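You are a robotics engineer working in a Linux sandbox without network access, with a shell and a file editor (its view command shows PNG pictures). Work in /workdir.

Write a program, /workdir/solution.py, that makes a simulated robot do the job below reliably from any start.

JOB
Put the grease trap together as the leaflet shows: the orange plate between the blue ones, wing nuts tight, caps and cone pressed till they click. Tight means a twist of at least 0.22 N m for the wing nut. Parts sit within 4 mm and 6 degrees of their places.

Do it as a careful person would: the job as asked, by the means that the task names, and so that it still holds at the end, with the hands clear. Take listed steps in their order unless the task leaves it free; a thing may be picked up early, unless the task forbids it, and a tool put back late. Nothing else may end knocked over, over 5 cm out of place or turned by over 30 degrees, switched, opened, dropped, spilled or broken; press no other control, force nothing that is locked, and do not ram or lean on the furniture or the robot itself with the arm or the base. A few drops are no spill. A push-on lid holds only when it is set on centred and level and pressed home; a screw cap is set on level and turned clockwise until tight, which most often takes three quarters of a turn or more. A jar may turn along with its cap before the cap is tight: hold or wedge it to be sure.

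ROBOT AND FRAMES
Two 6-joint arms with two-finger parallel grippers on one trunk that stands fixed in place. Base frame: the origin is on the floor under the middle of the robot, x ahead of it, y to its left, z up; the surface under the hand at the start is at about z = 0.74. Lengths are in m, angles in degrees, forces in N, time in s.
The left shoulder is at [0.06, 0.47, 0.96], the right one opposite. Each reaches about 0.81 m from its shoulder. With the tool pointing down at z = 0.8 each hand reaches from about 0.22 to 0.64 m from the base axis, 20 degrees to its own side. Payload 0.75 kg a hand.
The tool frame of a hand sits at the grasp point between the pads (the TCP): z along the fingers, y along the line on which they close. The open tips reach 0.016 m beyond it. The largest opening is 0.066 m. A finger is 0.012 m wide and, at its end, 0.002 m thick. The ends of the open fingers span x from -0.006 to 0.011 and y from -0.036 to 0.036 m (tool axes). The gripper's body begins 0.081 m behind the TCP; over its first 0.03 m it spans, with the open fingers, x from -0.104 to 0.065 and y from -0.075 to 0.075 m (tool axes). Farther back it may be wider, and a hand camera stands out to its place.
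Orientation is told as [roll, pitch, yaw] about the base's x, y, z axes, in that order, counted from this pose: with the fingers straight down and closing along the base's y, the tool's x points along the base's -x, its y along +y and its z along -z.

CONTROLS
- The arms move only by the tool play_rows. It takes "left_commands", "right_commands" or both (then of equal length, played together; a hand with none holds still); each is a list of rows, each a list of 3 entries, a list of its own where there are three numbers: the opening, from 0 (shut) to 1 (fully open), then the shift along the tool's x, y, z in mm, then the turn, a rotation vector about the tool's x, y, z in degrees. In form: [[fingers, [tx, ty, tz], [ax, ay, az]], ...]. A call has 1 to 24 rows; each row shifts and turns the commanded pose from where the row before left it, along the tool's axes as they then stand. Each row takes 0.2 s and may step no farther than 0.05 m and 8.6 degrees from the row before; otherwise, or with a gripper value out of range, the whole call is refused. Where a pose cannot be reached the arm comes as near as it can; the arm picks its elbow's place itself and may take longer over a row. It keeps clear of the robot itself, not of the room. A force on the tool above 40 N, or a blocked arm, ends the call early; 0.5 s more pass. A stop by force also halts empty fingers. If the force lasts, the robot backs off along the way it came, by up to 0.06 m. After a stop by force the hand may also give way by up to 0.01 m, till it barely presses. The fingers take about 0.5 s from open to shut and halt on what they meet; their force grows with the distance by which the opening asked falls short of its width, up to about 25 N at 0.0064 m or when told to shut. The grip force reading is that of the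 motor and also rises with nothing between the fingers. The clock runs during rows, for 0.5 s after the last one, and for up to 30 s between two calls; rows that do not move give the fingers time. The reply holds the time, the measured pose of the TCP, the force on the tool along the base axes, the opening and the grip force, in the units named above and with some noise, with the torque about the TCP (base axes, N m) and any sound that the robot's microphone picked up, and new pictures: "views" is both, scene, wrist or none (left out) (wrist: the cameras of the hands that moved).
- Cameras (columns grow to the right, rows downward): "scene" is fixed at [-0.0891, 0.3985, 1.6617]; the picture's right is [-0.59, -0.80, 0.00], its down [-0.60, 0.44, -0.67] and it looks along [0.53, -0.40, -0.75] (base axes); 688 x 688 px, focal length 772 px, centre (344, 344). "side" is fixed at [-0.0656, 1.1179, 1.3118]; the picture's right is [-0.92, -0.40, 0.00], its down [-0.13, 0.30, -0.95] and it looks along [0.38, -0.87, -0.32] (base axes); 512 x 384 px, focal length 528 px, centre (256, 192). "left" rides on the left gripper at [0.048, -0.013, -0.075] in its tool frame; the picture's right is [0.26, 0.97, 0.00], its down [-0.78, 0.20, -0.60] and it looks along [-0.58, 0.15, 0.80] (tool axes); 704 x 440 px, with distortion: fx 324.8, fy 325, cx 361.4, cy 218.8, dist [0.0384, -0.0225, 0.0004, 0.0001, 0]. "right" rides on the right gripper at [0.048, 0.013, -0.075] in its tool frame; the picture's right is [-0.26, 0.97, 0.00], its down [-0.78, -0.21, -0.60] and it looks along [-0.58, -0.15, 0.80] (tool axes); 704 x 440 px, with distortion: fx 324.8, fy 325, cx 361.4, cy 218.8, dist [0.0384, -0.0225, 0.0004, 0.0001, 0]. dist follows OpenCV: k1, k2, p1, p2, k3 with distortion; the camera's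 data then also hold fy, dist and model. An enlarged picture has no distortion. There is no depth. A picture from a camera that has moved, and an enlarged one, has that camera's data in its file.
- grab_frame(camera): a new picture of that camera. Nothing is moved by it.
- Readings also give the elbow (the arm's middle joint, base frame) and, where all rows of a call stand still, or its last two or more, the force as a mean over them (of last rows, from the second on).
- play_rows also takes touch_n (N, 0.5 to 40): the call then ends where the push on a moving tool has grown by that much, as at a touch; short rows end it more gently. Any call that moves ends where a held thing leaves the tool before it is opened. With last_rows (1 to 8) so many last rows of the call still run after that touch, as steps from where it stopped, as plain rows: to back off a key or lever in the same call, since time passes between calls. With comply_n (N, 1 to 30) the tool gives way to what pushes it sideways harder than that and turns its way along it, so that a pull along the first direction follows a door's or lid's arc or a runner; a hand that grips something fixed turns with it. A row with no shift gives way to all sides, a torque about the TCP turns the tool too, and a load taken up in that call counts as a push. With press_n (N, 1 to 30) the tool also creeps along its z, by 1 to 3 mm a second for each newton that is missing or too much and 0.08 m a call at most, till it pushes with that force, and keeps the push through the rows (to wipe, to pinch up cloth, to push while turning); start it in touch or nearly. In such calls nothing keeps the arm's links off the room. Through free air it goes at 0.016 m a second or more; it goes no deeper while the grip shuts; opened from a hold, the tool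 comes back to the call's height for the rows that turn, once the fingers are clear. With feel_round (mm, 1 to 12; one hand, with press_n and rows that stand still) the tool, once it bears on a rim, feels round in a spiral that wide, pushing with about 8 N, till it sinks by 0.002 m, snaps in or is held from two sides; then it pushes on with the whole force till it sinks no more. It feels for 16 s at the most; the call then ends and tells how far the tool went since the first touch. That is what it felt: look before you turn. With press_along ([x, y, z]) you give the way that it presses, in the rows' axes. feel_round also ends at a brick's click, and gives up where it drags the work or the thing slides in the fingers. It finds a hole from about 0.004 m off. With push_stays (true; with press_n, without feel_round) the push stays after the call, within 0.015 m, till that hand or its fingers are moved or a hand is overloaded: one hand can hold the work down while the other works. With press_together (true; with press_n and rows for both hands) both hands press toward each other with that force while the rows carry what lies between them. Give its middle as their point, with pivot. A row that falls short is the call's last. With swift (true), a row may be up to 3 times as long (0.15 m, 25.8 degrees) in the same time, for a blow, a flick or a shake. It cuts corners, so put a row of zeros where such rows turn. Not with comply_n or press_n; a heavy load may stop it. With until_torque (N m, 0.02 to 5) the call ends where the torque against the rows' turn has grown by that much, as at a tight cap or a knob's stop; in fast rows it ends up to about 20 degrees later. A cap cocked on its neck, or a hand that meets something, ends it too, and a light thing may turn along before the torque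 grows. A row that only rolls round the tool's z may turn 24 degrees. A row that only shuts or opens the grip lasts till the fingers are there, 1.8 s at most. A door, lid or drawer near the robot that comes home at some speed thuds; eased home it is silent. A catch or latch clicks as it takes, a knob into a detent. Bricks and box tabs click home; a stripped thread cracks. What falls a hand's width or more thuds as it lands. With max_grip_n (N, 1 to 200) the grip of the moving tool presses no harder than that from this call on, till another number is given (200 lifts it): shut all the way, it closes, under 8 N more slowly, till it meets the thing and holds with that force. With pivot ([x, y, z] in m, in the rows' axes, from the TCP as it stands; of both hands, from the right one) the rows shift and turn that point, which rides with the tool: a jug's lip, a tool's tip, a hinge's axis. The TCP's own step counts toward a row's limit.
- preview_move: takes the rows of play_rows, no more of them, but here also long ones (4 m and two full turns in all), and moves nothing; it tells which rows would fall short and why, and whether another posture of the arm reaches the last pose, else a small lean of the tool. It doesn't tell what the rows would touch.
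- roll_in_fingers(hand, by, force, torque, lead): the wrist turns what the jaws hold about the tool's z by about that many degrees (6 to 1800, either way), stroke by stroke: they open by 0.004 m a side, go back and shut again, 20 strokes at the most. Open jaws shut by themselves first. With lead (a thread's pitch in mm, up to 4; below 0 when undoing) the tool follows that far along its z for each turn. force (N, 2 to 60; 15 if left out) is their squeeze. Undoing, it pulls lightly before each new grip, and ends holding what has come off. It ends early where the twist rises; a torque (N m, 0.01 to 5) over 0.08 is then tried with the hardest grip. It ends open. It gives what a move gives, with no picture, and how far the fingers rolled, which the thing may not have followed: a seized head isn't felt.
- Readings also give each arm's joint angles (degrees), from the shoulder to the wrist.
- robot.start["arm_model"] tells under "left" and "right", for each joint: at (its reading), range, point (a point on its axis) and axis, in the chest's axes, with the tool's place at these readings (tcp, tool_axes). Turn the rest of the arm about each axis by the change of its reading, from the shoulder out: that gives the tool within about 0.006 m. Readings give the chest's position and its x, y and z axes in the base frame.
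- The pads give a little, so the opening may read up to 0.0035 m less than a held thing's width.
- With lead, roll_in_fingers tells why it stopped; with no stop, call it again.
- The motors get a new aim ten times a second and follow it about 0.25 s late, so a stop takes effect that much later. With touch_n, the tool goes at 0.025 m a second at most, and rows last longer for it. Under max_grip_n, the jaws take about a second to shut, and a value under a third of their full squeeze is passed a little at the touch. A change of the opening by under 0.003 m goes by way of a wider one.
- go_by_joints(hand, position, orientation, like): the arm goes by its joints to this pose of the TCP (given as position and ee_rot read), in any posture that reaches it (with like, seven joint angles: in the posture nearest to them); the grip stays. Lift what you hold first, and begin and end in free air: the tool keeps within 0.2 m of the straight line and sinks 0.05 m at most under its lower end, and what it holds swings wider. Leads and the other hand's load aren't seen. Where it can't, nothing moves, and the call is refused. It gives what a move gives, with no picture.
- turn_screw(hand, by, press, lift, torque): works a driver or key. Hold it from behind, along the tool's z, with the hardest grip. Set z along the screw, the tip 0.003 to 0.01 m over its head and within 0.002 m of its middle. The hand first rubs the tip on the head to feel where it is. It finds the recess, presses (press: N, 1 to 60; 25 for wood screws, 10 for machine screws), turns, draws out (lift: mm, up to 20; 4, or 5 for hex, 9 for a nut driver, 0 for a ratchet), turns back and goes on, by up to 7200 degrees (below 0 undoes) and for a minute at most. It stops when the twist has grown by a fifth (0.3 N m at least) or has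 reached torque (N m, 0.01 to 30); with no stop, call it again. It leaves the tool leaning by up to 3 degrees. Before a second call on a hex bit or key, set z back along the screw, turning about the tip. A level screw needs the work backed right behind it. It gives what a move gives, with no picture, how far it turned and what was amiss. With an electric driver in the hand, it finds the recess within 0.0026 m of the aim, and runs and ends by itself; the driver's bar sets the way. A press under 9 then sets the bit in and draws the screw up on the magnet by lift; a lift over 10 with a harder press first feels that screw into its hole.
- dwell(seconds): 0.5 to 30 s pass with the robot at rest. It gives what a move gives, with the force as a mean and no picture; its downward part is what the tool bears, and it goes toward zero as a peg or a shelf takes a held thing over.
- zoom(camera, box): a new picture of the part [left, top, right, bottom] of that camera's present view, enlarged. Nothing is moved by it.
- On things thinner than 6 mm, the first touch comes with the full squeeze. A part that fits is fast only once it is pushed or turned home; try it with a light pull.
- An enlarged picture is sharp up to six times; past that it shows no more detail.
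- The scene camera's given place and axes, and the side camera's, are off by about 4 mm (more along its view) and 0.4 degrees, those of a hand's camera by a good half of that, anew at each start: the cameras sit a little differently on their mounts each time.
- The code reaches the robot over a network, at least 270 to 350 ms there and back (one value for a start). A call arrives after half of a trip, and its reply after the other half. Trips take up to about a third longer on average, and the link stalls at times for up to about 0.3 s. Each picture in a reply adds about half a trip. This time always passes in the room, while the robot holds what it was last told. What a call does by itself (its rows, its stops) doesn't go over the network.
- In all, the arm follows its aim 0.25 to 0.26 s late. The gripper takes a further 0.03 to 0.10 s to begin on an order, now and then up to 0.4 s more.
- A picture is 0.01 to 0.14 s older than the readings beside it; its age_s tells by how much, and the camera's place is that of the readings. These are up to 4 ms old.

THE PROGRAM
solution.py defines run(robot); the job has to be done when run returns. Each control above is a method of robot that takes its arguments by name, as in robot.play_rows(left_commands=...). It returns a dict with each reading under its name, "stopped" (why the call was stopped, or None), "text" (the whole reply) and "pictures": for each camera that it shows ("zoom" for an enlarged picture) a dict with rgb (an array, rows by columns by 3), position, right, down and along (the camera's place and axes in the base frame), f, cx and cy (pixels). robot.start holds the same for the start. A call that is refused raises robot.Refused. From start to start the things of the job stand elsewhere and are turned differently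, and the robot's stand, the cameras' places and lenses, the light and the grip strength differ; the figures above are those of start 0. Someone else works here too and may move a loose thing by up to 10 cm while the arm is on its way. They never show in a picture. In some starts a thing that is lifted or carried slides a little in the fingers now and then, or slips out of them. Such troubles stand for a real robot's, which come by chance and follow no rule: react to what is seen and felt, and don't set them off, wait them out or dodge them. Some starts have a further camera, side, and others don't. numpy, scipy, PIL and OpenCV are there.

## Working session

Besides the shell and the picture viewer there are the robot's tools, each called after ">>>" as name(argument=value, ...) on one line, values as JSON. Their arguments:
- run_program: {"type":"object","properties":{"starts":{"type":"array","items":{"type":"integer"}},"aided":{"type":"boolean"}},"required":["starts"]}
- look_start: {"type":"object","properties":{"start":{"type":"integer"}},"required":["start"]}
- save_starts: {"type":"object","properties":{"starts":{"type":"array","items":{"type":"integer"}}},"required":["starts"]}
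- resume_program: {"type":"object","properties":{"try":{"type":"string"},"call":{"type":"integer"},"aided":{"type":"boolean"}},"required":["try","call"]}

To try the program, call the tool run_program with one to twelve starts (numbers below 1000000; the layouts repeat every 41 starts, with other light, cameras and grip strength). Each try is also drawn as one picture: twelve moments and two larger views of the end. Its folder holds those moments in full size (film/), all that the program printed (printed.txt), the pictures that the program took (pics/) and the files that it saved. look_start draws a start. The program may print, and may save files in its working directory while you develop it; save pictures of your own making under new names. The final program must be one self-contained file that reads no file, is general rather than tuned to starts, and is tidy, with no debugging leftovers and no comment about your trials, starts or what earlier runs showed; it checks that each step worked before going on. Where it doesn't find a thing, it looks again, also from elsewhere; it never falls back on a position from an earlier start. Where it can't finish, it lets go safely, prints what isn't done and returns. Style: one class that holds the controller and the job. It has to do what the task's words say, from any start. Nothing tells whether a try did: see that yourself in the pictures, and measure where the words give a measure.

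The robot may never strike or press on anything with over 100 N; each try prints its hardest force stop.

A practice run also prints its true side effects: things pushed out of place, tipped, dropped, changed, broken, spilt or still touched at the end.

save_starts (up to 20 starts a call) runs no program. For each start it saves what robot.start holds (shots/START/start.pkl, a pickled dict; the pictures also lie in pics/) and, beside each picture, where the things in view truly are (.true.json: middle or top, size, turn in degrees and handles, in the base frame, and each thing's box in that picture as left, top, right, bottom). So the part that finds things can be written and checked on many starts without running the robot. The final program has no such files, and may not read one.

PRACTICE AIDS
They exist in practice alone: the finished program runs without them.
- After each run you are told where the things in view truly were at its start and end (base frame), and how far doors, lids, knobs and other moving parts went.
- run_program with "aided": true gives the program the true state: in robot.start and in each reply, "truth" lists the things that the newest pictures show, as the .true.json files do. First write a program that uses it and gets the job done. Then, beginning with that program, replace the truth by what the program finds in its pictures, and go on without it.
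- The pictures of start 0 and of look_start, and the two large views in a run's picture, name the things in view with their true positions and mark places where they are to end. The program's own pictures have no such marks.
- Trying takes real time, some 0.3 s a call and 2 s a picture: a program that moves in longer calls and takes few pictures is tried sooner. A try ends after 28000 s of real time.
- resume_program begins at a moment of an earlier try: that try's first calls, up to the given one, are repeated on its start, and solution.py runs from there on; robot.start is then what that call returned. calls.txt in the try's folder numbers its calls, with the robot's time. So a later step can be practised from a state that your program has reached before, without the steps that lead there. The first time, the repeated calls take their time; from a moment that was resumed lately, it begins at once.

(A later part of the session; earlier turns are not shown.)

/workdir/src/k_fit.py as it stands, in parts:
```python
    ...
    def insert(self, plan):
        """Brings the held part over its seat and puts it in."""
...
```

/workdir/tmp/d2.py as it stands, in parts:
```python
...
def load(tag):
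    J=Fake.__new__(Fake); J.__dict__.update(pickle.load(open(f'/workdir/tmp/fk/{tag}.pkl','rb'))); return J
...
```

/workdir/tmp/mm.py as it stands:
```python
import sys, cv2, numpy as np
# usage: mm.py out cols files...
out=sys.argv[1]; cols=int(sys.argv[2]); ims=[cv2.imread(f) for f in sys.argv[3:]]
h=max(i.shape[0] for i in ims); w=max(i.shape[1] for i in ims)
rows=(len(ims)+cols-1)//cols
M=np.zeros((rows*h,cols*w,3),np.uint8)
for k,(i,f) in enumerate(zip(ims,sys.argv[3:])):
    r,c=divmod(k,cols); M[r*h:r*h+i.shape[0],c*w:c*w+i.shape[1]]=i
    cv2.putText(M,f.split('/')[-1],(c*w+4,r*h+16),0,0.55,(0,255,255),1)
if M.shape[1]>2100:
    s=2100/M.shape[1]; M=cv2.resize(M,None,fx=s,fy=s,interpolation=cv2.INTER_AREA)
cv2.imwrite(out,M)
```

```bash
cd /workdir && ls runs/032_start61 | head -30; ls runs/032_start61/film; sed -n 55,64p runs/032_start61/calls.txt | cut -c1-600; python - <<'E'
import sys; sys.path.insert(0,'dev')
from lib import *
f=glob.glob('runs/032_start61/cp_61_*.pkl')[0]
d=pickle.load(open(f,'rb'))
print(d['arms']['right'].read.round(3), d['plan'].grip.round(4), d['bench'])
print((d['arms']['right'].read@d['bodies']['pipe'].place).round(3))
E
```

```text
calls.txt
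cp_110_t288.2_setback.json
cp_110_t288.2_setback.pkl
cp_130_t348.5_setback.json
cp_130_t348.5_setback.pkl
cp_191_t553.1_setback.json
cp_191_t553.1_setback.pkl
cp_219_t638.4_setback.json
cp_219_t638.4_setback.pkl
cp_21_t56.6_surveyed.json
cp_21_t56.6_surveyed.pkl
cp_234_t687.1_setback.json
cp_234_t687.1_setback.pkl
cp_244_t704.2_setback.json
cp_244_t704.2_setback.pkl
cp_258_t725.6_setback.json
cp_258_t725.6_setback.pkl
cp_272_t748.2_setback.json
cp_272_t748.2_setback.pkl
cp_284_t768.2_setback.json
cp_284_t768.2_setback.pkl
cp_291_t780.1_setback.json
cp_291_t780.1_setback.pkl
cp_404_t1078.5_setback.json
cp_404_t1078.5_setback.pkl
cp_416_t1098.6_setback.json
cp_416_t1098.6_setback.pkl
cp_428_t1118.5_setback.json
cp_428_t1118.5_setback.pkl
cp_443_t1143.6_setback.json
00_0s.png
01_42s.png
02_69s.png
03_108s.png
04_186s.png
05_282s.png
06_366s.png
07_516s.png
08_731s.png
09_952s.png
10_1058s.png
11_1186s.png
55 127.5 s play_rows
56 129.2 s play_rows
57 131.3 s play_rows
58 131.6 s zoom
59 139.3 s play_rows
60 142.5 s play_rows
61 143.9 s dwell
62 145.0 s go_by_joints
63 146.3 s dwell
64 152.4 s play_rows
[[ 0.48 -0.69 -0.54  0.39]
 [-0.48 -0.72  0.5  -0.47]
 [-0.73  0.02 -0.68  0.98]
 [ 0.    0.    0.    1.  ]] [[ 0.63 -0.26 -0.73  0.01]
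 [-0.17 -0.97  0.2  -0.  ]
 [-0.75  0.   -0.66  0.09]
 [ 0.    0.    0.    1.  ]] [[ 0.31 -0.65]
 [ 0.67  0.7 ]]
[[ 0.88  0.48 -0.02  0.39]
 [-0.48  0.88  0.04 -0.47]
 [ 0.03 -0.03  1.    0.89]
 [ 0.    0.    0.    1.  ]]
```

```bash
cd /workdir && awk '/TAKE pipe/{c++} c==2' runs/031_start2/log.txt | cut -c1-200 | head -30; tail -60 runs/032_start60/log.txt | cut -c1-260; grep -n "heard" runs/032_start60/log.txt runs/031_start3/log.txt runs/031_start2/log.txt | sed -E 's/stopped in row.*\{/ {/' | cut -c1-220
```

```text
[158 t347 r373] TAKE pipe right tilt 0 cost 0.0
[160 t360 r382]  drive l 27 to [0.25 0.54 0.96] miss [-0.03  0.36  4.45] [-0.2 -1.1  0. ] F [4.9 1.7 0.3] op 66.1 {'rest': 2}
[162 t370 r390]  drive r 37 to [ 0.35 -0.01  0.88] miss [ 3.27 -2.5  -6.87] [-0.6  0.4 -0. ] F [ -6.  -10.8  -0.9] op 65.9 {'rest': 2}
[163 t370 r392] picture v041_right.jpg
[163 t370 r392]    tank       ok  m0.93 n68 s2 step [-1.13 -0.28  0.58] [ 0.16 -0.13  0.  ] | est-true [-0.67 -0.58  0.68] yaw -0 lean 0.1/0
[163 t370 r392]    rack       ok  m0.75 n153 s3 step [-0.52  0.29 -0.73] [-0.01  0.04 -0.08] 
[163 t370 r392]    pipe       ok  m0.77 n297 s7 step [ 0.92 -0.17 -0.38] [-0.13  0.26  0.42] | est-true [-1.04 -0.39  0.18] yaw -72 lean 0.1/0
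[164 t372 r394]  drive r  3 to [ 0.35 -0.01  0.85] miss [ 3.58 -0.44 -0.83] [ 0.   0.1 -0.2] F [1.5 2.8 3.1] op 45.0 
[165 t374 r396]  drive r  1 to [ 0.35 -0.01  0.85] miss [-3.   -1.03 -1.79] [-0.4  0.1  0.2] F [ 9.2 16.  -1.9] op 45.0 
[166 t375 r397]  drive r  1 to [ 0.35 -0.01  0.85] miss [-0.75 -1.52 -1.63] [-0.   0.2  0. ] F [ -6.8 -10.8   0.4] op 45.0 
[167 t376 r398]  drive r  2 to [ 0.35 -0.01  0.83] miss [1.36 0.84 1.48] [ 0.2 -0.2 -0.1] F [1.1 1.7 3. ] op 45.0 
[168 t378 r399]  drive r  1 to [ 0.35 -0.01  0.83] miss [0.04 1.13 0.76] [ 0.2 -0.2 -0.1] F [3.7 6.5 1.1] op 45.0 
[169 t379 r401]  drive r  1 to [ 0.35 -0.01  0.83] miss [-0.36  0.75  0.17] [ 0.1 -0.1 -0.1] F [1.  2.3 1.7] op 45.0 
[170 t380 r402]  opening 0 [30.4]
[171 t382 r405]  drive r  4 to [ 0.35 -0.01  0.86] miss [ 0.46  0.13 -2.59] [-0.2  0.1  0.1] F [ 1.7  4.6 -5.5] op 30.4 {'rest': 2}
[172 t382 r406] picture v042_right.jpg
[172 t382 r407]    tank       ok  m0.98 n41 s0 step [-0.02 -0.06 -0.37] [ 0.07 -0.01 -0.03] | est-true [-0.68 -0.57  0.69] yaw -0 lean 0.1/0
[172 t382 r407]    rack       ok  m0.77 n140 s1 step [-0.55  0.74 -0.21] [0.03 0.02 0.03] 
[172 t382 r407]    pipe       ok  m0.63 n303 s1 step [ 0.09 -0.67 -0.22] [-0.66 -0.13  0.14] | est-true [-1.   -1.36 -0.13] yaw -72 lean 0.8/0
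[172 t382 r407] SET DOWN pipe right [ 0.42 -0.59  0.74]
[173 t386 r411]   !! play_rows stopped in row 9 (right hand): the held thing left the tool; the commanded pose is now the measured one {}
[173 t386 r411] SETBACK the move was stopped: stopped in row 9 (right hand): the held thing left the tool; the commanded pose is now the measured one
[174 t388 r412] CHECKPOINT setback
[174 t388 r412] RECOVER
[177 t391 r415]  drive r  1 to [ 0.36 -0.02  0.92] miss [ 0.01 -0.39 -0.69] [ 0.1  0.1 -0. ] F [ 8.8 13.3  0.4] op 0.0 {'free': False}
[178 t393 r416]  opening 8.0 [7.8]
[179 t394 r417]  drive r  4 to [ 0.36 -0.03  0.95] miss [-1.76 -2.02 -0.51] [ 0.1 -0.   0.1] F [-0.1  0.5 -5.6] op 7.8 
[180 t396 r418]  drive r  1 to [ 0.36 -0.03  0.95] miss [-0.88 -0.77  6.17] [ 0.5 -0.3  0.1] F [ -8.1 -11.1  -3.5] op 7.8 
[180 t396 r418] FIND {'pipe'}
[182 t406 r425]  drive r 36 to [ 0.23 -0.68  0.96] miss [ 2.62 -3.04  8.76] [-0.6 -0.6  0.2] F [ 5.7 -5.5  1.9] op 65.9 {'rest': 2}
[972 t2252 r3754]    tank       BAD m0.73 n12 s3 step [-1.44 -0.71 -0.42] [-0.01  0.1  -0.16] | est-true [3.7  3.07 0.31] yaw 2 lean 0.1/0
[972 t2252 r3754]    lid        ok  m0.83 n198 s10 step [-0.44 -1.77  0.7 ] [ 0.26 -0.17 -0.51] | est-true [4.11 3.33 0.32] yaw 1 lean 0.2/0
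[972 t2252 r3755]    vent       ok  m0.63 n127 s0 step [-0.04 -0.02  0.05] [-0.14 -0.12  0.  ] | est-true [ 5.83  3.99 -1.42] yaw 46 lean 0.4/1
[973 t2255 r3758]  drive r  1 to [ 0.43 -0.08  0.91] miss [-0.78  0.56  0.26] [-0.2  0.3  0.2] F [ 8.9  9.  -0.6] op 34.1 
[974 t2255 r3760] picture v199_scene.jpg
[974 t2255 r3761]    tank       ok  m0.92 n33 s0 step [-1.57 -0.76 -0.01] [ 0.05 -0.04 -0.  ] | est-true [2.14 2.29 0.31] yaw 2 lean 0.1/0
[974 t2255 r3761]    lid        ok  m0.78 n345 s5 step [ 1.14 -0.64  0.12] [-0.08  0.02 -0.63] | est-true [3.64 1.99 0.34] yaw 1 lean 0.2/0
[975 t2255 r3765] picture v200_right.jpg
[975 t2255 r3765]    lid        ok  m0.81 n143 s16 step [0.65 1.32 0.17] [0.04 0.01 0.41] | est-true [3.59 2.22 0.35] yaw 1 lean 0.2/0
[975 t2255 r3765]    vent       ok  m0.64 n126 s0 step [ 0.   -0.01 -0.  ] [-0.01 -0.07  0.06] | est-true [ 5.63  2.77 -1.24] yaw 46 lean 0.1/2
[976 t2259 r3768]  drive r  1 to [ 0.43 -0.08  0.9 ] miss [-0.37  0.84  0.47] [0.2 0.1 0.2] F [ 7.7  9.5 -1. ] op 34.1 
[977 t2260 r3770]  drive r  1 to [ 0.43 -0.08  0.9 ] miss [-1.48 -0.51 -2.4 ] [ 0.2  0.1 -0.1] F [-0.2  1.2  1.7] op 34.1 
[978 t2262 r3773]  drive r  1 to [ 0.43 -0.08  0.9 ] miss [1.21 0.19 1.69] [-0.2 -0.2 -0. ] F [-6.9 -6.7 -0.8] op 34.1 
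[979 t2263 r3775]  drive r  1 to [ 0.43 -0.08  0.9 ] miss [-0.5  -0.54 -2.19] [ 0.1 -0.  -0.1] F [ 8.6  9.5 -1.4] op 34.1 
[980 t2264 r3777]  drive r  1 to [ 0.43 -0.08  0.9 ] miss [1.09 1.14 3.6 ] [ 0.2 -0.2 -0.2] F [-6.5 -6.5 -1.6] op 34.1 
[981 t2266 r3779]  drive r  1 to [ 0.43 -0.08  0.9 ] miss [0.59 0.73 2.21] [ 0.1 -0.1  0.2] F [1.9 1.5 2.8] op 34.1 
[982 t2267 r3781]  drive r  1 to [ 0.43 -0.08  0.9 ] miss [-0.82 -0.79 -0.27] [-0.1  0.1 -0.2] F [1.5 2.4 2.8] op 34.1 
[983 t2268 r3783]  drive r  1 to [ 0.43 -0.08  0.9 ] miss [ 0.18  0.01 -0.07] [ 0.  -0.1  0.2] F [-6.4 -7.2  1.1] op 34.1 
[984 t2274 r3800]   !! play_rows stopped in row 4 (right hand): it sank and bears again, or is held from two sides; the commanded pose is now the measured one {'the right tool went since the first touch': [-0.0001, -0.0014, -0.0113]}
[985 t2276 r3802] PRESS 9 height -0.1 clicks 2 [-4.8  -4.3   1.5   0.17 -0.14  0.01]
[986 t2276 r3805] picture v201_right.jpg
[986 t2276 r3805]    vent       ok  m0.65 n125 s2 step [-0.34 -0.32  0.95] [-4.19  6.4  -0.04] | est-true [ 5.04  2.93 -1.37] yaw 45 lean 7.3/6
[986 t2276 r3805]    lid        ok  m0.82 n115 s0 step [0.1  0.29 0.12] [ 0.02 -0.02  0.07] | est-true [3.59 2.23 0.35] yaw 1 lean 0.2/0
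[987 t2286 r3830]   !! play_rows stopped in row 4 (right hand): it sank and bears again, or is held from two sides; the commanded pose is now the measured one {'the right tool went since the first touch': [-0.0006, -0.0008, -0.0013]}
[988 t2287 r3833] PRESS 17 height -0.5 clicks 2 [-2.9  -4.5   0.2   0.05 -0.22  0.01]
[989 t2287 r3836] picture v202_right.jpg
[989 t2287 r3836]    vent       ok  m0.61 n125 s10 step [-0.24  0.02  0.35] [ 0.11 -0.64 -0.36] | est-true [ 4.49  2.26 -0.59] yaw 45 lean 3.7/0
[989 t2287 r3837]    lid        ok  m0.82 n101 s0 step [ 0.01 -0.13  0.08] [-0.02 -0.   -0.  ] | est-true [3.59 2.23 0.35] yaw 1 lean 0.2/0
[990 t2291 r3851]   !! play_rows stopped in row 4 (right hand): it sank and bears again, or is held from two sides; the commanded pose is now the measured one {'the right tool went since the first touch': [0.0003, 0.0003, -0.0002]}
[991 t2292 r3855] PRESS 26 height -0.5 clicks 2 [-2.9  -2.3   0.9   0.06 -0.16  0.02]
[992 t2292 r3858] picture v203_right.jpg
[992 t2292 r3859]    vent       ok  m0.58 n125 s25 step [-0.44 -0.06  0.38] [ 0.29 -0.71 -0.33] | est-true [ 4.77  2.87 -0.8 ] yaw 45 lean 3.5/1
[992 t2292 r3859]    lid        ok  m0.83 n114 s0 step [ 0.05  0.16 -0.01] [ 0.02 -0.02  0.02] | est-true [3.59 2.23 0.35] yaw 1 lean 0.2/0
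[993 t2292 r3865] picture v204_scene.jpg
[993 t2292 r3865]    tank       ok  m0.93 n31 s1 step [-0.22  0.01 -0.07] [ 0.06 -0.06  0.02] | est-true [3.09 1.96 0.3 ] yaw 1 lean 0.1/0
[993 t2292 r3865]    lid        ok  m0.76 n309 s1 step [ 0.07 -0.13  0.06] [-0.02  0.   -0.06] | est-true [3.55 2.19 0.36] yaw 1 lean 0.2/0
[994 t2292 r3871] picture v205_right.jpg
[994 t2292 r3871]    lid        ok  m0.81 n116 s0 step [0.02 0.07 0.  ] [ 0.01 -0.01  0.01] | est-true [3.55 2.19 0.36] yaw 1 lean 0.2/0
[994 t2292 r3872]    vent       ok  m0.58 n124 s12 step [-0.31 -0.06  0.28] [ 0.15 -0.44 -0.29] | est-true [ 4.64  2.67 -0.64] yaw 44 lean 3.3/1
[995 t2298 r3879]  drive r  4 to [ 0.43 -0.08  0.9 ] miss [ 0.2  -0.93 -1.96] [-0.3  0.2 -0.2] F [ 1.5  1.9 -4.5] op 34.2 {'free': False}
[996 t2299 r3881]  drive r  2 to [ 0.43 -0.08  0.9 ] miss [-0.3  -0.28 -1.88] [-0.1 -0.1 -0.1] F [ 8.8  8.9 -0.7] op 34.2 
[997 t2299 r3884] picture v206_scene.jpg
[997 t2299 r3884]    tank       ok  m0.93 n31 s1 step [-0.15  0.02 -0.07] [ 0.05 -0.06  0.02] | est-true [3.1  1.93 0.3 ] yaw 1 lean 0.1/0
[997 t2299 r3885]    lid        ok  m0.78 n342 s2 step [ 0.13 -0.16  0.09] [-0.04  0.01 -0.11] | est-true [3.57 2.15 0.37] yaw 1 lean 0.2/0
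[998 t2299 r3888] picture v207_right.jpg
[998 t2299 r3888]    lid        ok  m0.82 n164 s1 step [ 0.11 -0.2   0.29] [-0.08  0.13 -0.02] | est-true [3.57 2.14 0.37] yaw 1 lean 0.2/0
[998 t2299 r3889]    vent       ok  m0.62 n130 s10 step [-0.48 -0.03  0.28] [ 0.09 -0.27 -0.12] | est-true [ 4.97  2.06 -1.36] yaw 44 lean 0.6/4
[999 t2304 r3892]  drive r  1 to [ 0.43 -0.08  0.9 ] miss [-0.62  1.14  2.05] [ 0.2 -0.1 -0.1] F [-7.2 -7.2 -0.4] op 34.2 
[1000 t2305 r3894]  drive r  1 to [ 0.43 -0.08  0.9 ] miss [-0.11  0.03  0.17] [ 0.   0.  -0.1] F [-0.3  1.   3.3] op 34.2 
[1001 t2306 r3896]  drive r  1 to [ 0.43 -0.08  0.9 ] miss [-0.21 -0.08 -0.41] [0. 0. 0.] F [ 0.  -0.2  3.9] op 34.2 
[1002 t2309 r3903]   !! play_rows stopped in row 4 (right hand): it sank and bears again, or is held from two sides; the commanded pose is now the measured one {'the right tool went since the first touch': [0.0004, -0.0004, -0.0103], 'heard': 'snap'}
[1003 t2310 r3906]   !! go_by_joints None {'heard': 'pop'}
[1003 t2310 r3906] PRESS 9 height 0.5 clicks 3 [-3.6  -2.9   1.2   0.09 -0.09 -0.02]
[1003 t2310 r3906] RESTS 0.5
[1004 t2312 r3910]  drive r  1 to [ 0.43 -0.08  0.88] miss [0.1 0.  0.3] [-0.  0.  0.] F [-4.4 -3.1 -0.9] op 34.0 {'free': False}
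[1005 t2313 r3912]  opening 43.6 [44.0]
[1006 t2315 r3914]  drive r  5 to [ 0.43 -0.08  0.91] miss [ 0.11 -0.51 -1.69] [0.1 0.3 0.4] F [ 1.4  2.  -6. ] op 44.0 
[1007 t2317 r3916]  drive r  3 to [ 0.43 -0.08  0.93] miss [ 1.53 -2.31  0.11] [-0.3 -0.2 -0.2] F [ 1.3  0.3 -5. ] op 65.9 {'rest': 2}
[1008 t2318 r3917] CHECKPOINT vent
[1010 t2326 r3925]  drive r 24 to [ 0.25 -0.54  0.96] miss [ 1.43 -0.37  3.16] [-0.3 -0.7  0.2] F [ 5.8 -1.4  1. ] op 65.9 {'rest': 2}
runs/032_start60/log.txt:842:[570 t1186 r1675]   !! play_rows  {'the right tool went since the first touch': [-0.0005, -0.0003, -0.0009], 'heard': 'snap'}
runs/032_start60/log.txt:1154:[807 t1773 r2585]   !! play_rows  {'the right tool went since the first touch': [-0.0012, -0.0022, -0.0151], 'heard': 'snap'}
runs/032_start60/log.txt:1477:[1002 t2309 r3903]   !! play_rows  {'the right tool went since the first touch': [0.0004, -0.0004, -0.0103], 'heard': 'snap'}
runs/032_start60/log.txt:1478:[1003 t2310 r3906]   !! go_by_joints None {'heard': 'pop'}
runs/031_start3/log.txt:680:[428 t887 r1081]   !! play_rows  {'the right tool went since the first touch': [-0.003, -0.0021, -0.004], 'heard': 'snap'}
runs/031_start3/log.txt:969:[665 t1452 r1937]   !! play_rows  {'the right tool went since the first touch': [-0.0002, -0.0016, -0.0137], 'heard': 'snap'}
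runs/031_start3/log.txt:1005:[689 t1501 r2016]   !! play_rows  {'the right tool went since the first touch': [0.0002, -0.0006, -0.0023], 'heard': 'snap'}
runs/031_start2/log.txt:803:[525 t1087 r1348]   !! play_rows  {'the right tool went since the first touch': [-0.0016, 0.0044, -0.0035], 'heard': 'snap'}
```

```bash
cd /workdir && awk '/TAKE vent/{c++} c>=1' runs/032_start60/log.txt | grep -E "vent  |PRESS|!!|lid  |INSERT|opening" | sed -E 's/stopped in row.*\{/ {/; s/step \[[^]]*\] \[[^]]*\]//; s/the right tool went since the first touch//' | cut -c1-130 | head -120
```

```text
[816 t1792 r2608]    vent       ok  m0.85 n170 s9  | est-true [ 5.55  3.27 -0.49] yaw 42 lean 0.1/0
[820 t1800 r2615]  opening 0 [34.4]
[822 t1802 r2621]    vent       ok  m0.85 n127 s3  | est-true [ 5.33  2.88 -1.35] yaw 43 lean 1.7/1
[822 t1802 r2621] INSERT vent
[825 t1810 r2634]    lid        ok  m0.82 n188 s1  | est-true [3.25 1.82 0.16] yaw 0 lean 0.2/0
[825 t1810 r2634]    vent       ok  m0.59 n125 s2  | est-true [ 4.46  1.84 -1.31] yaw 42 lean 0.9/3
[828 t1815 r2641]    lid        ok  m0.77 n342 s2  | est-true [3.09 2.42 0.22] yaw 1 lean 0.2/0
[829 t1815 r2644]    lid        ok  m0.80 n166 s2  | est-true [3.09 2.42 0.22] yaw 1 lean 0.2/0
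[829 t1815 r2644]    vent       ok  m0.63 n124 s1  | est-true [ 4.7   1.89 -1.36] yaw 43 lean 0.4/4
[833 t1830 r2668]   !! play_rows  {'': [0.0002, -0.0003, -0.011]}
[834 t1831 r2672] PRESS 9 height 0.0 clicks 2 [ 0.5   3.    2.    0.03  0.   -0.01]
[835 t1831 r2675]    vent       ok  m0.56 n123 s9  | est-true [ 4.34  3.14 -1.77] yaw 44 lean 1.4/5
[835 t1831 r2675]    lid        ok  m0.83 n113 s0  | est-true [3.09 2.42 0.22] yaw 1 lean 0.2/0
[836 t1839 r2697]   !! play_rows  {'': [-0.0004, -0.0001, -0.0008]}
[837 t1840 r2700] PRESS 17 height -0.9 clicks 2 [ 2.4   3.7   0.7  -0.11  0.11 -0.03]
[838 t1840 r2704]    vent       ok  m0.80 n82 s2  | est-true [ 6.29  3.83 -2.44] yaw 45 lean 0.5/1
[838 t1840 r2704]    lid        ok  m0.81 n111 s0  | est-true [3.1  2.42 0.22] yaw 1 lean 0.2/0
[839 t1845 r2719]   !! play_rows  {'': [-0.0004, -0.0007, 0.0003]}
[840 t1846 r2722] PRESS 26 height -1.1 clicks 2 [ 2.1   2.8  -1.1  -0.09  0.17 -0.04]
[841 t1846 r2724]    vent       ok  m0.77 n84 s2  | est-true [ 6.28  3.14 -2.53] yaw 44 lean 1.1/0
[841 t1846 r2725]    lid        ok  m0.79 n97 s0  | est-true [3.1  2.42 0.22] yaw 1 lean 0.2/0
[842 t1846 r2729]    lid        ok  m0.77 n323 s4  | est-true [3.09 2.66 0.22] yaw 1 lean 0.2/0
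[843 t1846 r2734]    lid        ok  m0.79 n97 s0  | est-true [3.09 2.66 0.22] yaw 1 lean 0.2/0
[843 t1846 r2734]    vent       ok  m0.77 n84 s1  | est-true [ 6.43  3.56 -3.4 ] yaw 45 lean 1.1/0
[846 t1853 r2743]    lid        ok  m0.77 n350 s2  | est-true [3.1  2.61 0.26] yaw 1 lean 0.2/0
[847 t1853 r2747]    lid        ok  m0.81 n190 s1  | est-true [3.1  2.6  0.25] yaw 1 lean 0.2/0
[847 t1853 r2748]    vent       ok  m0.66 n124 s4  | est-true [ 3.    2.42 -0.91] yaw 44 lean 5.2/1
[852 t1868 r2771]   !! play_rows  {'': [-0.0006, -0.0008, -0.0078]}
[853 t1869 r2773] PRESS 9 height 1.6 clicks 2 [-0.3  -1.5   1.8   0.21 -0.09 -0.03]
[854 t1869 r2776]    vent       ok  m0.52 n125 s2  | est-true [ 5.53  2.45 -3.37] yaw 45 lean 2.1/9
[854 t1869 r2777]    lid        ok  m0.80 n112 s0  | est-true [3.1  2.6  0.25] yaw 1 lean 0.2/0
[855 t1888 r2828]   !! play_rows None {'': [-0.0005, -0.0008, -0.0013]}
[856 t1890 r2831] PRESS 17 height -1.3 clicks 2 [ 0.5   0.6   0.6  -0.02  0.08 -0.02]
[857 t1890 r2834]    vent       ok  m0.66 n127 s1  | est-true [ 4.95  2.49 -0.63] yaw 46 lean 3.2/2
[857 t1890 r2834]    lid        ok  m0.82 n111 s0  | est-true [3.1  2.6  0.25] yaw 1 lean 0.2/0
[858 t1908 r2886]   !! play_rows None {'': [-0.0005, 0.0003, -0.0001]}
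[859 t1910 r2890] PRESS 26 height 0.5 clicks 2 [-0.5  -0.7   3.    0.22 -0.01  0.05]
[860 t1910 r2893]    vent       ok  m0.66 n125 s0  | est-true [ 4.41  2.47 -0.86] yaw 45 lean 2.2/1
[860 t1910 r2893]    lid        ok  m0.81 n97 s1  | est-true [3.1  2.6  0.25] yaw 1 lean 0.2/0
[861 t1910 r2898]    lid        ok  m0.77 n322 s2  | est-true [3.11 2.67 0.25] yaw 1 lean 0.2/0
[862 t1910 r2902]    lid        ok  m0.82 n88 s0  | est-true [3.11 2.67 0.25] yaw 1 lean 0.2/0
[862 t1910 r2902]    vent       ok  m0.67 n126 s0  | est-true [ 4.31  2.24 -0.81] yaw 45 lean 2.2/1
[866 t1918 r2912]    lid        ok  m0.78 n347 s1  | est-true [3.12 2.64 0.27] yaw 1 lean 0.2/0
[867 t1918 r2916]    lid        ok  m0.80 n189 s1  | est-true [3.11 2.64 0.28] yaw 1 lean 0.2/0
[867 t1918 r2916]    vent       ok  m0.60 n122 s0  | est-true [ 4.71  2.99 -0.94] yaw 45 lean 0.3/2
[874 t1940 r2952]   !! play_rows  {'': [-0.0034, -0.0049, -0.0113]}
[875 t1942 r2956] PRESS 9 height 1.3 clicks 2 [-2.8  -3.2  -2.3   0.14 -0.17  0.04]
[876 t1942 r2959]    vent       ok  m0.61 n131 s2  | est-true [ 4.45  2.19 -1.59] yaw 46 lean 3.7/3
[876 t1942 r2959]    lid        ok  m0.81 n115 s1  | est-true [3.12 2.64 0.27] yaw 1 lean 0.2/0
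[877 t1961 r3013]   !! play_rows None {'': [-0.0005, -0.0003, -0.0002]}
[878 t1962 r3017] PRESS 17 height 1.6 clicks 2 [-1.5  -1.4  -1.7   0.13 -0.12  0.04]
[879 t1962 r3020]    vent       ok  m0.62 n127 s0  | est-true [ 4.09  2.79 -0.74] yaw 45 lean 1.9/1
[879 t1962 r3020]    lid        ok  m0.83 n111 s2  | est-true [3.11 2.64 0.28] yaw 1 lean 0.2/0
[880 t1981 r3073]   !! play_rows None {'': [-0.0009, -0.0002, -0.0002]}
[881 t1982 r3076] PRESS 26 height 1.0 clicks 2 [-1.6  -1.9  -2.9   0.09 -0.16  0.03]
[882 t1982 r3079]    vent       ok  m0.60 n129 s0  | est-true [ 4.45  2.02 -0.89] yaw 45 lean 0.4/1
[882 t1982 r3079]    lid        ok  m0.81 n113 s1  | est-true [3.11 2.64 0.28] yaw 1 lean 0.2/0
[883 t1982 r3083]    lid        ok  m0.77 n333 s1  | est-true [3.12 2.63 0.29] yaw 1 lean 0.2/0
[884 t1982 r3087]    lid        ok  m0.83 n114 s0  | est-true [3.12 2.63 0.3 ] yaw 1 lean 0.2/0
[884 t1982 r3088]    vent       ok  m0.61 n128 s0  | est-true [ 4.76  2.15 -1.71] yaw 45 lean 0.5/1
[887 t1991 r3096] INSERT vent
[889 t1993 r3101]    lid        ok  m0.76 n241 s3  | est-true [3.12 2.63 0.29] yaw 1 lean 0.2/0
[889 t1993 r3102]    vent       ok  m0.67 n128 s0  | est-true [ 4.47  2.89 -1.57] yaw 46 lean 0.2/1
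[891 t1996 r3108]    lid        ok  m0.79 n374 s1  | est-true [3.13 2.61 0.31] yaw 1 lean 0.2/0
[892 t1996 r3111]    lid        ok  m0.78 n204 s1  | est-true [3.13 2.61 0.31] yaw 1 lean 0.2/0
[892 t1996 r3111]    vent       ok  m0.63 n128 s0  | est-true [ 4.1   2.05 -0.6 ] yaw 46 lean 0.5/1
[896 t2021 r3166]   !! play_rows None {'': [-0.0008, -0.0003, 0.0]}
[897 t2022 r3170] PRESS 9 height 1.6 clicks 2 [-1.6  -3.4   2.4   0.21  0.    0.04]
[898 t2022 r3173]    vent       ok  m0.67 n127 s0  | est-true [ 4.19  2.83 -0.83] yaw 46 lean 1.5/2
[898 t2022 r3173]    lid        ok  m0.80 n99 s0  | est-true [3.13 2.61 0.3 ] yaw 1 lean 0.2/0
[899 t2041 r3218]   !! play_rows None {'': [-0.0006, -0.0011, 0.0]}
[900 t2042 r3221] PRESS 17 height 1.6 clicks 2 [ 1.6   1.4   0.7  -0.1   0.17 -0.08]
[901 t2042 r3223]    vent       ok  m0.69 n127 s1  | est-true [ 4.39  3.19 -0.57] yaw 46 lean 4.3/5
[901 t2042 r3223]    lid        ok  m0.76 n55 s1  | est-true [3.13 2.61 0.3 ] yaw 1 lean 0.2/0
[902 t2061 r3271]   !! play_rows None {'': [-0.001, -0.0013, 0.0001]}
[903 t2062 r3273] PRESS 26 height 2.1 clicks 2 [ 1.9   1.7  -0.1  -0.08  0.14 -0.07]
[904 t2062 r3276]    vent       ok  m0.64 n128 s17  | est-true [ 3.93  3.12 -1.06] yaw 45 lean 8.3/8
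[904 t2062 r3276]    lid        ok  m0.74 n55 s0  | est-true [3.13 2.61 0.3 ] yaw 1 lean 0.2/0
[905 t2062 r3280]    lid        ok  m0.78 n339 s3  | est-true [3.11 2.57 0.31] yaw 1 lean 0.2/0
[906 t2062 r3285]    lid        ok  m0.71 n55 s0  | est-true [3.11 2.57 0.31] yaw 1 lean 0.2/0
[906 t2062 r3285]    vent       ok  m0.64 n129 s12  | est-true [ 3.93  3.22 -0.73] yaw 45 lean 8.1/8
[909 t2069 r3296]    lid        ok  m0.78 n368 s4  | est-true [3.1  2.53 0.33] yaw 1 lean 0.2/0
[910 t2069 r3299]    lid        ok  m0.79 n197 s1  | est-true [3.1  2.53 0.33] yaw 1 lean 0.2/0
[910 t2069 r3299]    vent       ok  m0.64 n126 s8  | est-true [ 4.82  2.88 -0.98] yaw 46 lean 0.5/1
[917 t2087 r3325]   !! play_rows  {'': [-0.0002, -0.001, -0.0088]}
[918 t2088 r3328] PRESS 9 height 1.6 clicks 2 [2.3  1.4  1.3  0.22 0.05 0.08]
[919 t2088 r3331]    vent       ok  m0.48 n130 s19  | est-true [ 4.76  3.09 -1.65] yaw 46 lean 1.2/3
[919 t2088 r3331]    lid        ok  m0.81 n105 s1  | est-true [3.09 2.54 0.33] yaw 1 lean 0.2/0
[920 t2108 r3380]   !! play_rows None {'': [-0.0012, -0.0013, 0.0]}
[921 t2109 r3383] PRESS 17 height 1.1 clicks 2 [ 2.3   4.2   1.8  -0.25  0.11 -0.03]
[922 t2109 r3386]    vent       ok  m0.58 n125 s1  | est-true [ 4.42  2.16 -1.7 ] yaw 46 lean 1.1/0
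[922 t2109 r3386]    lid        ok  m0.75 n51 s0  | est-true [3.09 2.54 0.33] yaw 1 lean 0.2/0
[923 t2128 r3440]   !! play_rows None {'': [-0.0012, -0.0017, 0.0]}
[924 t2129 r3444] PRESS 26 height 1.8 clicks 2 [ 2.2   1.1  -1.    0.1  -0.01  0.03]
[925 t2129 r3448]    vent       ok  m0.56 n124 s0  | est-true [ 5.21  2.66 -1.29] yaw 46 lean 2.4/3
[925 t2129 r3448]    lid        ok  m0.69 n47 s0  | est-true [3.09 3.53 0.33] yaw 1 lean 0.2/0
[926 t2129 r3453]    lid        ok  m0.78 n333 s10  | est-true [3.07 3.5  0.32] yaw 1 lean 0.2/0
[926 t2129 r3453]    vent       BAD m0.63 n29 s9  | est-true [ 5.19  2.63 -1.24] yaw 46 lean 2.4/3
[927 t2129 r3457]    lid        ok  m0.69 n47 s0  | est-true [3.07 3.5  0.32] yaw 1 lean 0.2/0
[927 t2129 r3458]    vent       ok  m0.56 n125 s0  | est-true [ 5.13  2.54 -1.24] yaw 46 lean 2.4/3
[931 t2138 r3471]    lid        ok  m0.80 n370 s22  | est-true [3.05 3.42 0.33] yaw 1 lean 0.2/0
[932 t2138 r3474]    lid        ok  m0.74 n186 s7  | est-true [3.05 3.41 0.33] yaw 1 lean 0.2/0
[932 t2138 r3475]    vent       ok  m0.57 n126 s1  | est-true [ 6.08  3.45 -1.42] yaw 47 lean 0.3/1
[937 t2156 r3508]   !! play_rows  {'': [-0.0034, -0.0041, -0.0101]}
[938 t2157 r3511] PRESS 9 height 1.7 clicks 2 [ 0.7  -0.5  -1.1   0.24 -0.05  0.05]
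[939 t2157 r3514]    vent       ok  m0.60 n121 s1  | est-true [ 6.49  3.59 -1.36] yaw 46 lean 0.7/1
[939 t2157 r3515]    lid        ok  m0.76 n86 s2  | est-true [3.05 3.41 0.34] yaw 1 lean 0.2/0
[940 t2176 r3580]   !! play_rows None {'': [-0.001, 0.0, -0.0002]}
[941 t2177 r3583] PRESS 17 height 1.5 clicks 2 [-0.6  -1.4  -2.4   0.15 -0.09  0.14]
[942 t2177 r3587]    vent       ok  m0.57 n123 s1  | est-true [ 5.58  3.5  -1.69] yaw 46 lean 1.3/1
[942 t2177 r3587]    lid        ok  m0.85 n75 s4  | est-true [3.05 3.42 0.33] yaw 1 lean 0.2/0
[943 t2196 r3657]   !! play_rows None {'': [-0.0015, -0.0014, 0.0001]}
[944 t2197 r3660] PRESS 26 height 1.9 clicks 2 [-1.1  -2.1  -3.    0.18 -0.09  0.14]
[945 t2197 r3663]    vent       ok  m0.53 n124 s2  | est-true [ 5.91  3.05 -0.83] yaw 47 lean 2.3/2
[945 t2197 r3663]    lid        ok  m0.82 n115 s3  | est-true [4.05 3.42 0.33] yaw 2 lean 0.2/0
[946 t2197 r3668]    lid        ok  m0.79 n292 s32  | est-true [4.06 3.36 0.32] yaw 1 lean 0.2/0
[946 t2197 r3668]    vent       BAD m0.00 n15 s0  | est-true [ 6.29  3.57 -1.19] yaw 47 lean 2.4/2
[947 t2197 r3672]    lid        ok  m0.85 n112 s3  | est-true [4.06 3.36 0.32] yaw 1 lean 0.2/0
[947 t2197 r3672]    vent       ok  m0.52 n125 s2  | est-true [ 6.82  3.71 -1.79] yaw 47 lean 2.4/2
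[953 t2213 r3694]    vent       ok  m0.80 n124 s0  | est-true [ 6.57  3.92 -1.41] yaw 46 lean 0.1/1
```

```bash
cd /workdir && cat tmp/crop.py | head -30; cat dev/lib.py; awk '/TAKE vent/{c++} c>=1' runs/032_start60/log.txt | grep -E "picture|PRESS" | head -24
```

```text
import sys; sys.path.insert(0,'/workdir/dev')
from lib import *
# crop.py out cols run:vname:thing ...
ims=[]
for a in sys.argv[3:]:
    run,vn,name=a.split(':'); v=[x for x in views(run) if x.name.startswith(vn)][0]
    sh=V.shape_of(name); P=v.layout[name]
    px=V.project(v,V.apply(P,sh.points)); lo=np.clip(px.min(0)-12,0,v.size).astype(int); hi=np.clip(px.max(0)+12,0,v.size).astype(int)
    k=max(int(640/max(hi-lo)),1)
    raw=cv2.resize(v.rgb[:,:,::-1],None,fx=k,fy=k,interpolation=cv2.INTER_CUBIC)
    im=draw(v,sh,P,[(V.shape_of(n),p) for n,p in V.without(v.layout,name).items()],im=raw.copy(),scale=k)
    for i in(raw,im): ims.append(i[lo[1]*k:hi[1]*k,lo[0]*k:hi[0]*k])
montage(ims,int(sys.argv[2]),sys.argv[1])
import sys,glob,types,pickle,json,time,os
import numpy as np, cv2
sys.path.insert(0,'/workdir/dev')
np.set_printoptions(precision=2,suppress=True,linewidth=170)
def source():
    parts=[open(f).read().strip('\n') for f in sorted(glob.glob('/workdir/src/*.py'))]
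    return ''.join(('\n\n' if p[0]==' ' else '\n\n\n')+p for p in parts).lstrip('\n')+'\n'
V=types.ModuleType('V'); _src=source(); _f=f'/tmp/src_{os.getpid()}.py'; open(_f,'w').write(_src); exec(compile(_src,_f,'exec'),V.__dict__)
NAMES={'grease trap tank':'tank','trap lid':'lid','scrap basket':'basket','baffle plate':'baffle','weir plate':'weir','standpipe':'pipe','pipe cap':'cap','vent cap':'vent','inlet cone':'cone','wing nut':'nut','slotted drying block':'rack'}
def truth(things):
    out=[(NAMES[t['name']],V.frame([*t['centre'][:2],t['foot_top_z'][0]],V.rz(t['yaw']))) for t in things if t['name'] in NAMES and NAMES[t['name']]!='rack']
    out=[(n,T) for k,(n,T) in enumerate(out) if not any(m==n and np.linalg.norm(U[:3,3]-T[:3,3])<.01 for m,U in out[:k])]
    b=[T for n,T in out if n=='baffle']
    if len(b)==2: out.append(('rack',V.shifted(b[0],[0,0,-.008])))
    return out
def draw(view,shape,T,others=(),im=None,col=(0,255,255),scale=1):
    if im is None: im=cv2.resize(view.rgb[:,:,::-1],None,fx=scale,fy=scale,interpolation=cv2.INTER_CUBIC)
    c=V.contour(view,shape,T,others,count=900)
    for p in c.pixel:
        x,y=np.rint((p+.5)*scale-.5).astype(int); im[y,x]=col
        if x+1<im.shape[1]: im[y,x+1]=col
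    return im
def montage(ims,cols,out='/workdir/tmp/m.png',W=2000):
    h=max(i.shape[0] for i in ims); w=max(i.shape[1] for i in ims); rows=(len(ims)+cols-1)//cols
    M=np.zeros((rows*h,cols*w,3),np.uint8)
    for k,i in enumerate(ims):
        r,c=divmod(k,cols); M[r*h:r*h+i.shape[0],c*w:c*w+i.shape[1]]=i
    if M.shape[1]>W: s=W/M.shape[1]; M=cv2.resize(M,None,fx=s,fy=s,interpolation=cv2.INTER_AREA)
    cv2.imwrite(out,M)
def views(run):
    f=open(f'/workdir/runs/{run}/views.pkl','rb'); out=[]
    while True:
        try: d=pickle.load(f)
        except EOFError: return out
        rgb=cv2.imdecode(d['png'],1)
        out.append(V.Record(name=d['name'],rgb=rgb,smooth=cv2.GaussianBlur(rgb.astype(np.float32),(0,0),.8),blind=cv2.imdecode(d['blind'],0),f=d['f'],centre=d['centre'],pose=d['pose'],size=np.array(rgb.shape[1::-1]),layout=d['layout'],fits=d['fits']))
[816 t1792 r2607] picture v148_right.jpg
[822 t1802 r2620] picture v149_right.jpg
[825 t1810 r2633] picture v150_right.jpg
[828 t1815 r2640] picture v151_scene.jpg
[829 t1815 r2644] picture v152_right.jpg
[834 t1831 r2672] PRESS 9 height 0.0 clicks 2 [ 0.5   3.    2.    0.03  0.   -0.01]
[835 t1831 r2674] picture v153_right.jpg
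[837 t1840 r2700] PRESS 17 height -0.9 clicks 2 [ 2.4   3.7   0.7  -0.11  0.11 -0.03]
[838 t1840 r2703] picture v154_right.jpg
[840 t1846 r2722] PRESS 26 height -1.1 clicks 2 [ 2.1   2.8  -1.1  -0.09  0.17 -0.04]
[841 t1846 r2724] picture v155_right.jpg
[842 t1846 r2728] picture v156_scene.jpg
[843 t1846 r2734] picture v157_right.jpg
[846 t1853 r2743] picture v158_scene.jpg
[847 t1853 r2747] picture v159_right.jpg
[853 t1869 r2773] PRESS 9 height 1.6 clicks 2 [-0.3  -1.5   1.8   0.21 -0.09 -0.03]
[854 t1869 r2776] picture v160_right.jpg
[856 t1890 r2831] PRESS 17 height -1.3 clicks 2 [ 0.5   0.6   0.6  -0.02  0.08 -0.02]
[857 t1890 r2833] picture v161_right.jpg
[859 t1910 r2890] PRESS 26 height 0.5 clicks 2 [-0.5  -0.7   3.    0.22 -0.01  0.05]
[860 t1910 r2893] picture v162_right.jpg
[861 t1910 r2898] picture v163_scene.jpg
[862 t1910 r2902] picture v164_right.jpg
[866 t1918 r2911] picture v165_scene.jpg
```

```bash
cd /workdir && cd runs/032_start60 && python ../../tmp/mm.py /workdir/tmp/m.png 3 v152* v153* v154* v155* v156* v161* && cd ../.. && ls runs/032_start60/film runs/032_start60/pics | head -30
```

```text
runs/032_start60/film:
00_0s.png
01_55s.png
02_109s.png
03_205s.png
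04_336s.png
05_526s.png
06_779s.png
07_963s.png
08_1187s.png
09_1545s.png
10_1909s.png
11_2326s.png

runs/032_start60/pics:
000_left.json
000_left.png
000_right.json
000_right.png
000_scene.json
000_scene.png
000_side.json
000_side.png
001_zoom.json
001_zoom.png
002_zoom.json
002_zoom.png
011_zoom.json
011_zoom.png
012_zoom.json
```

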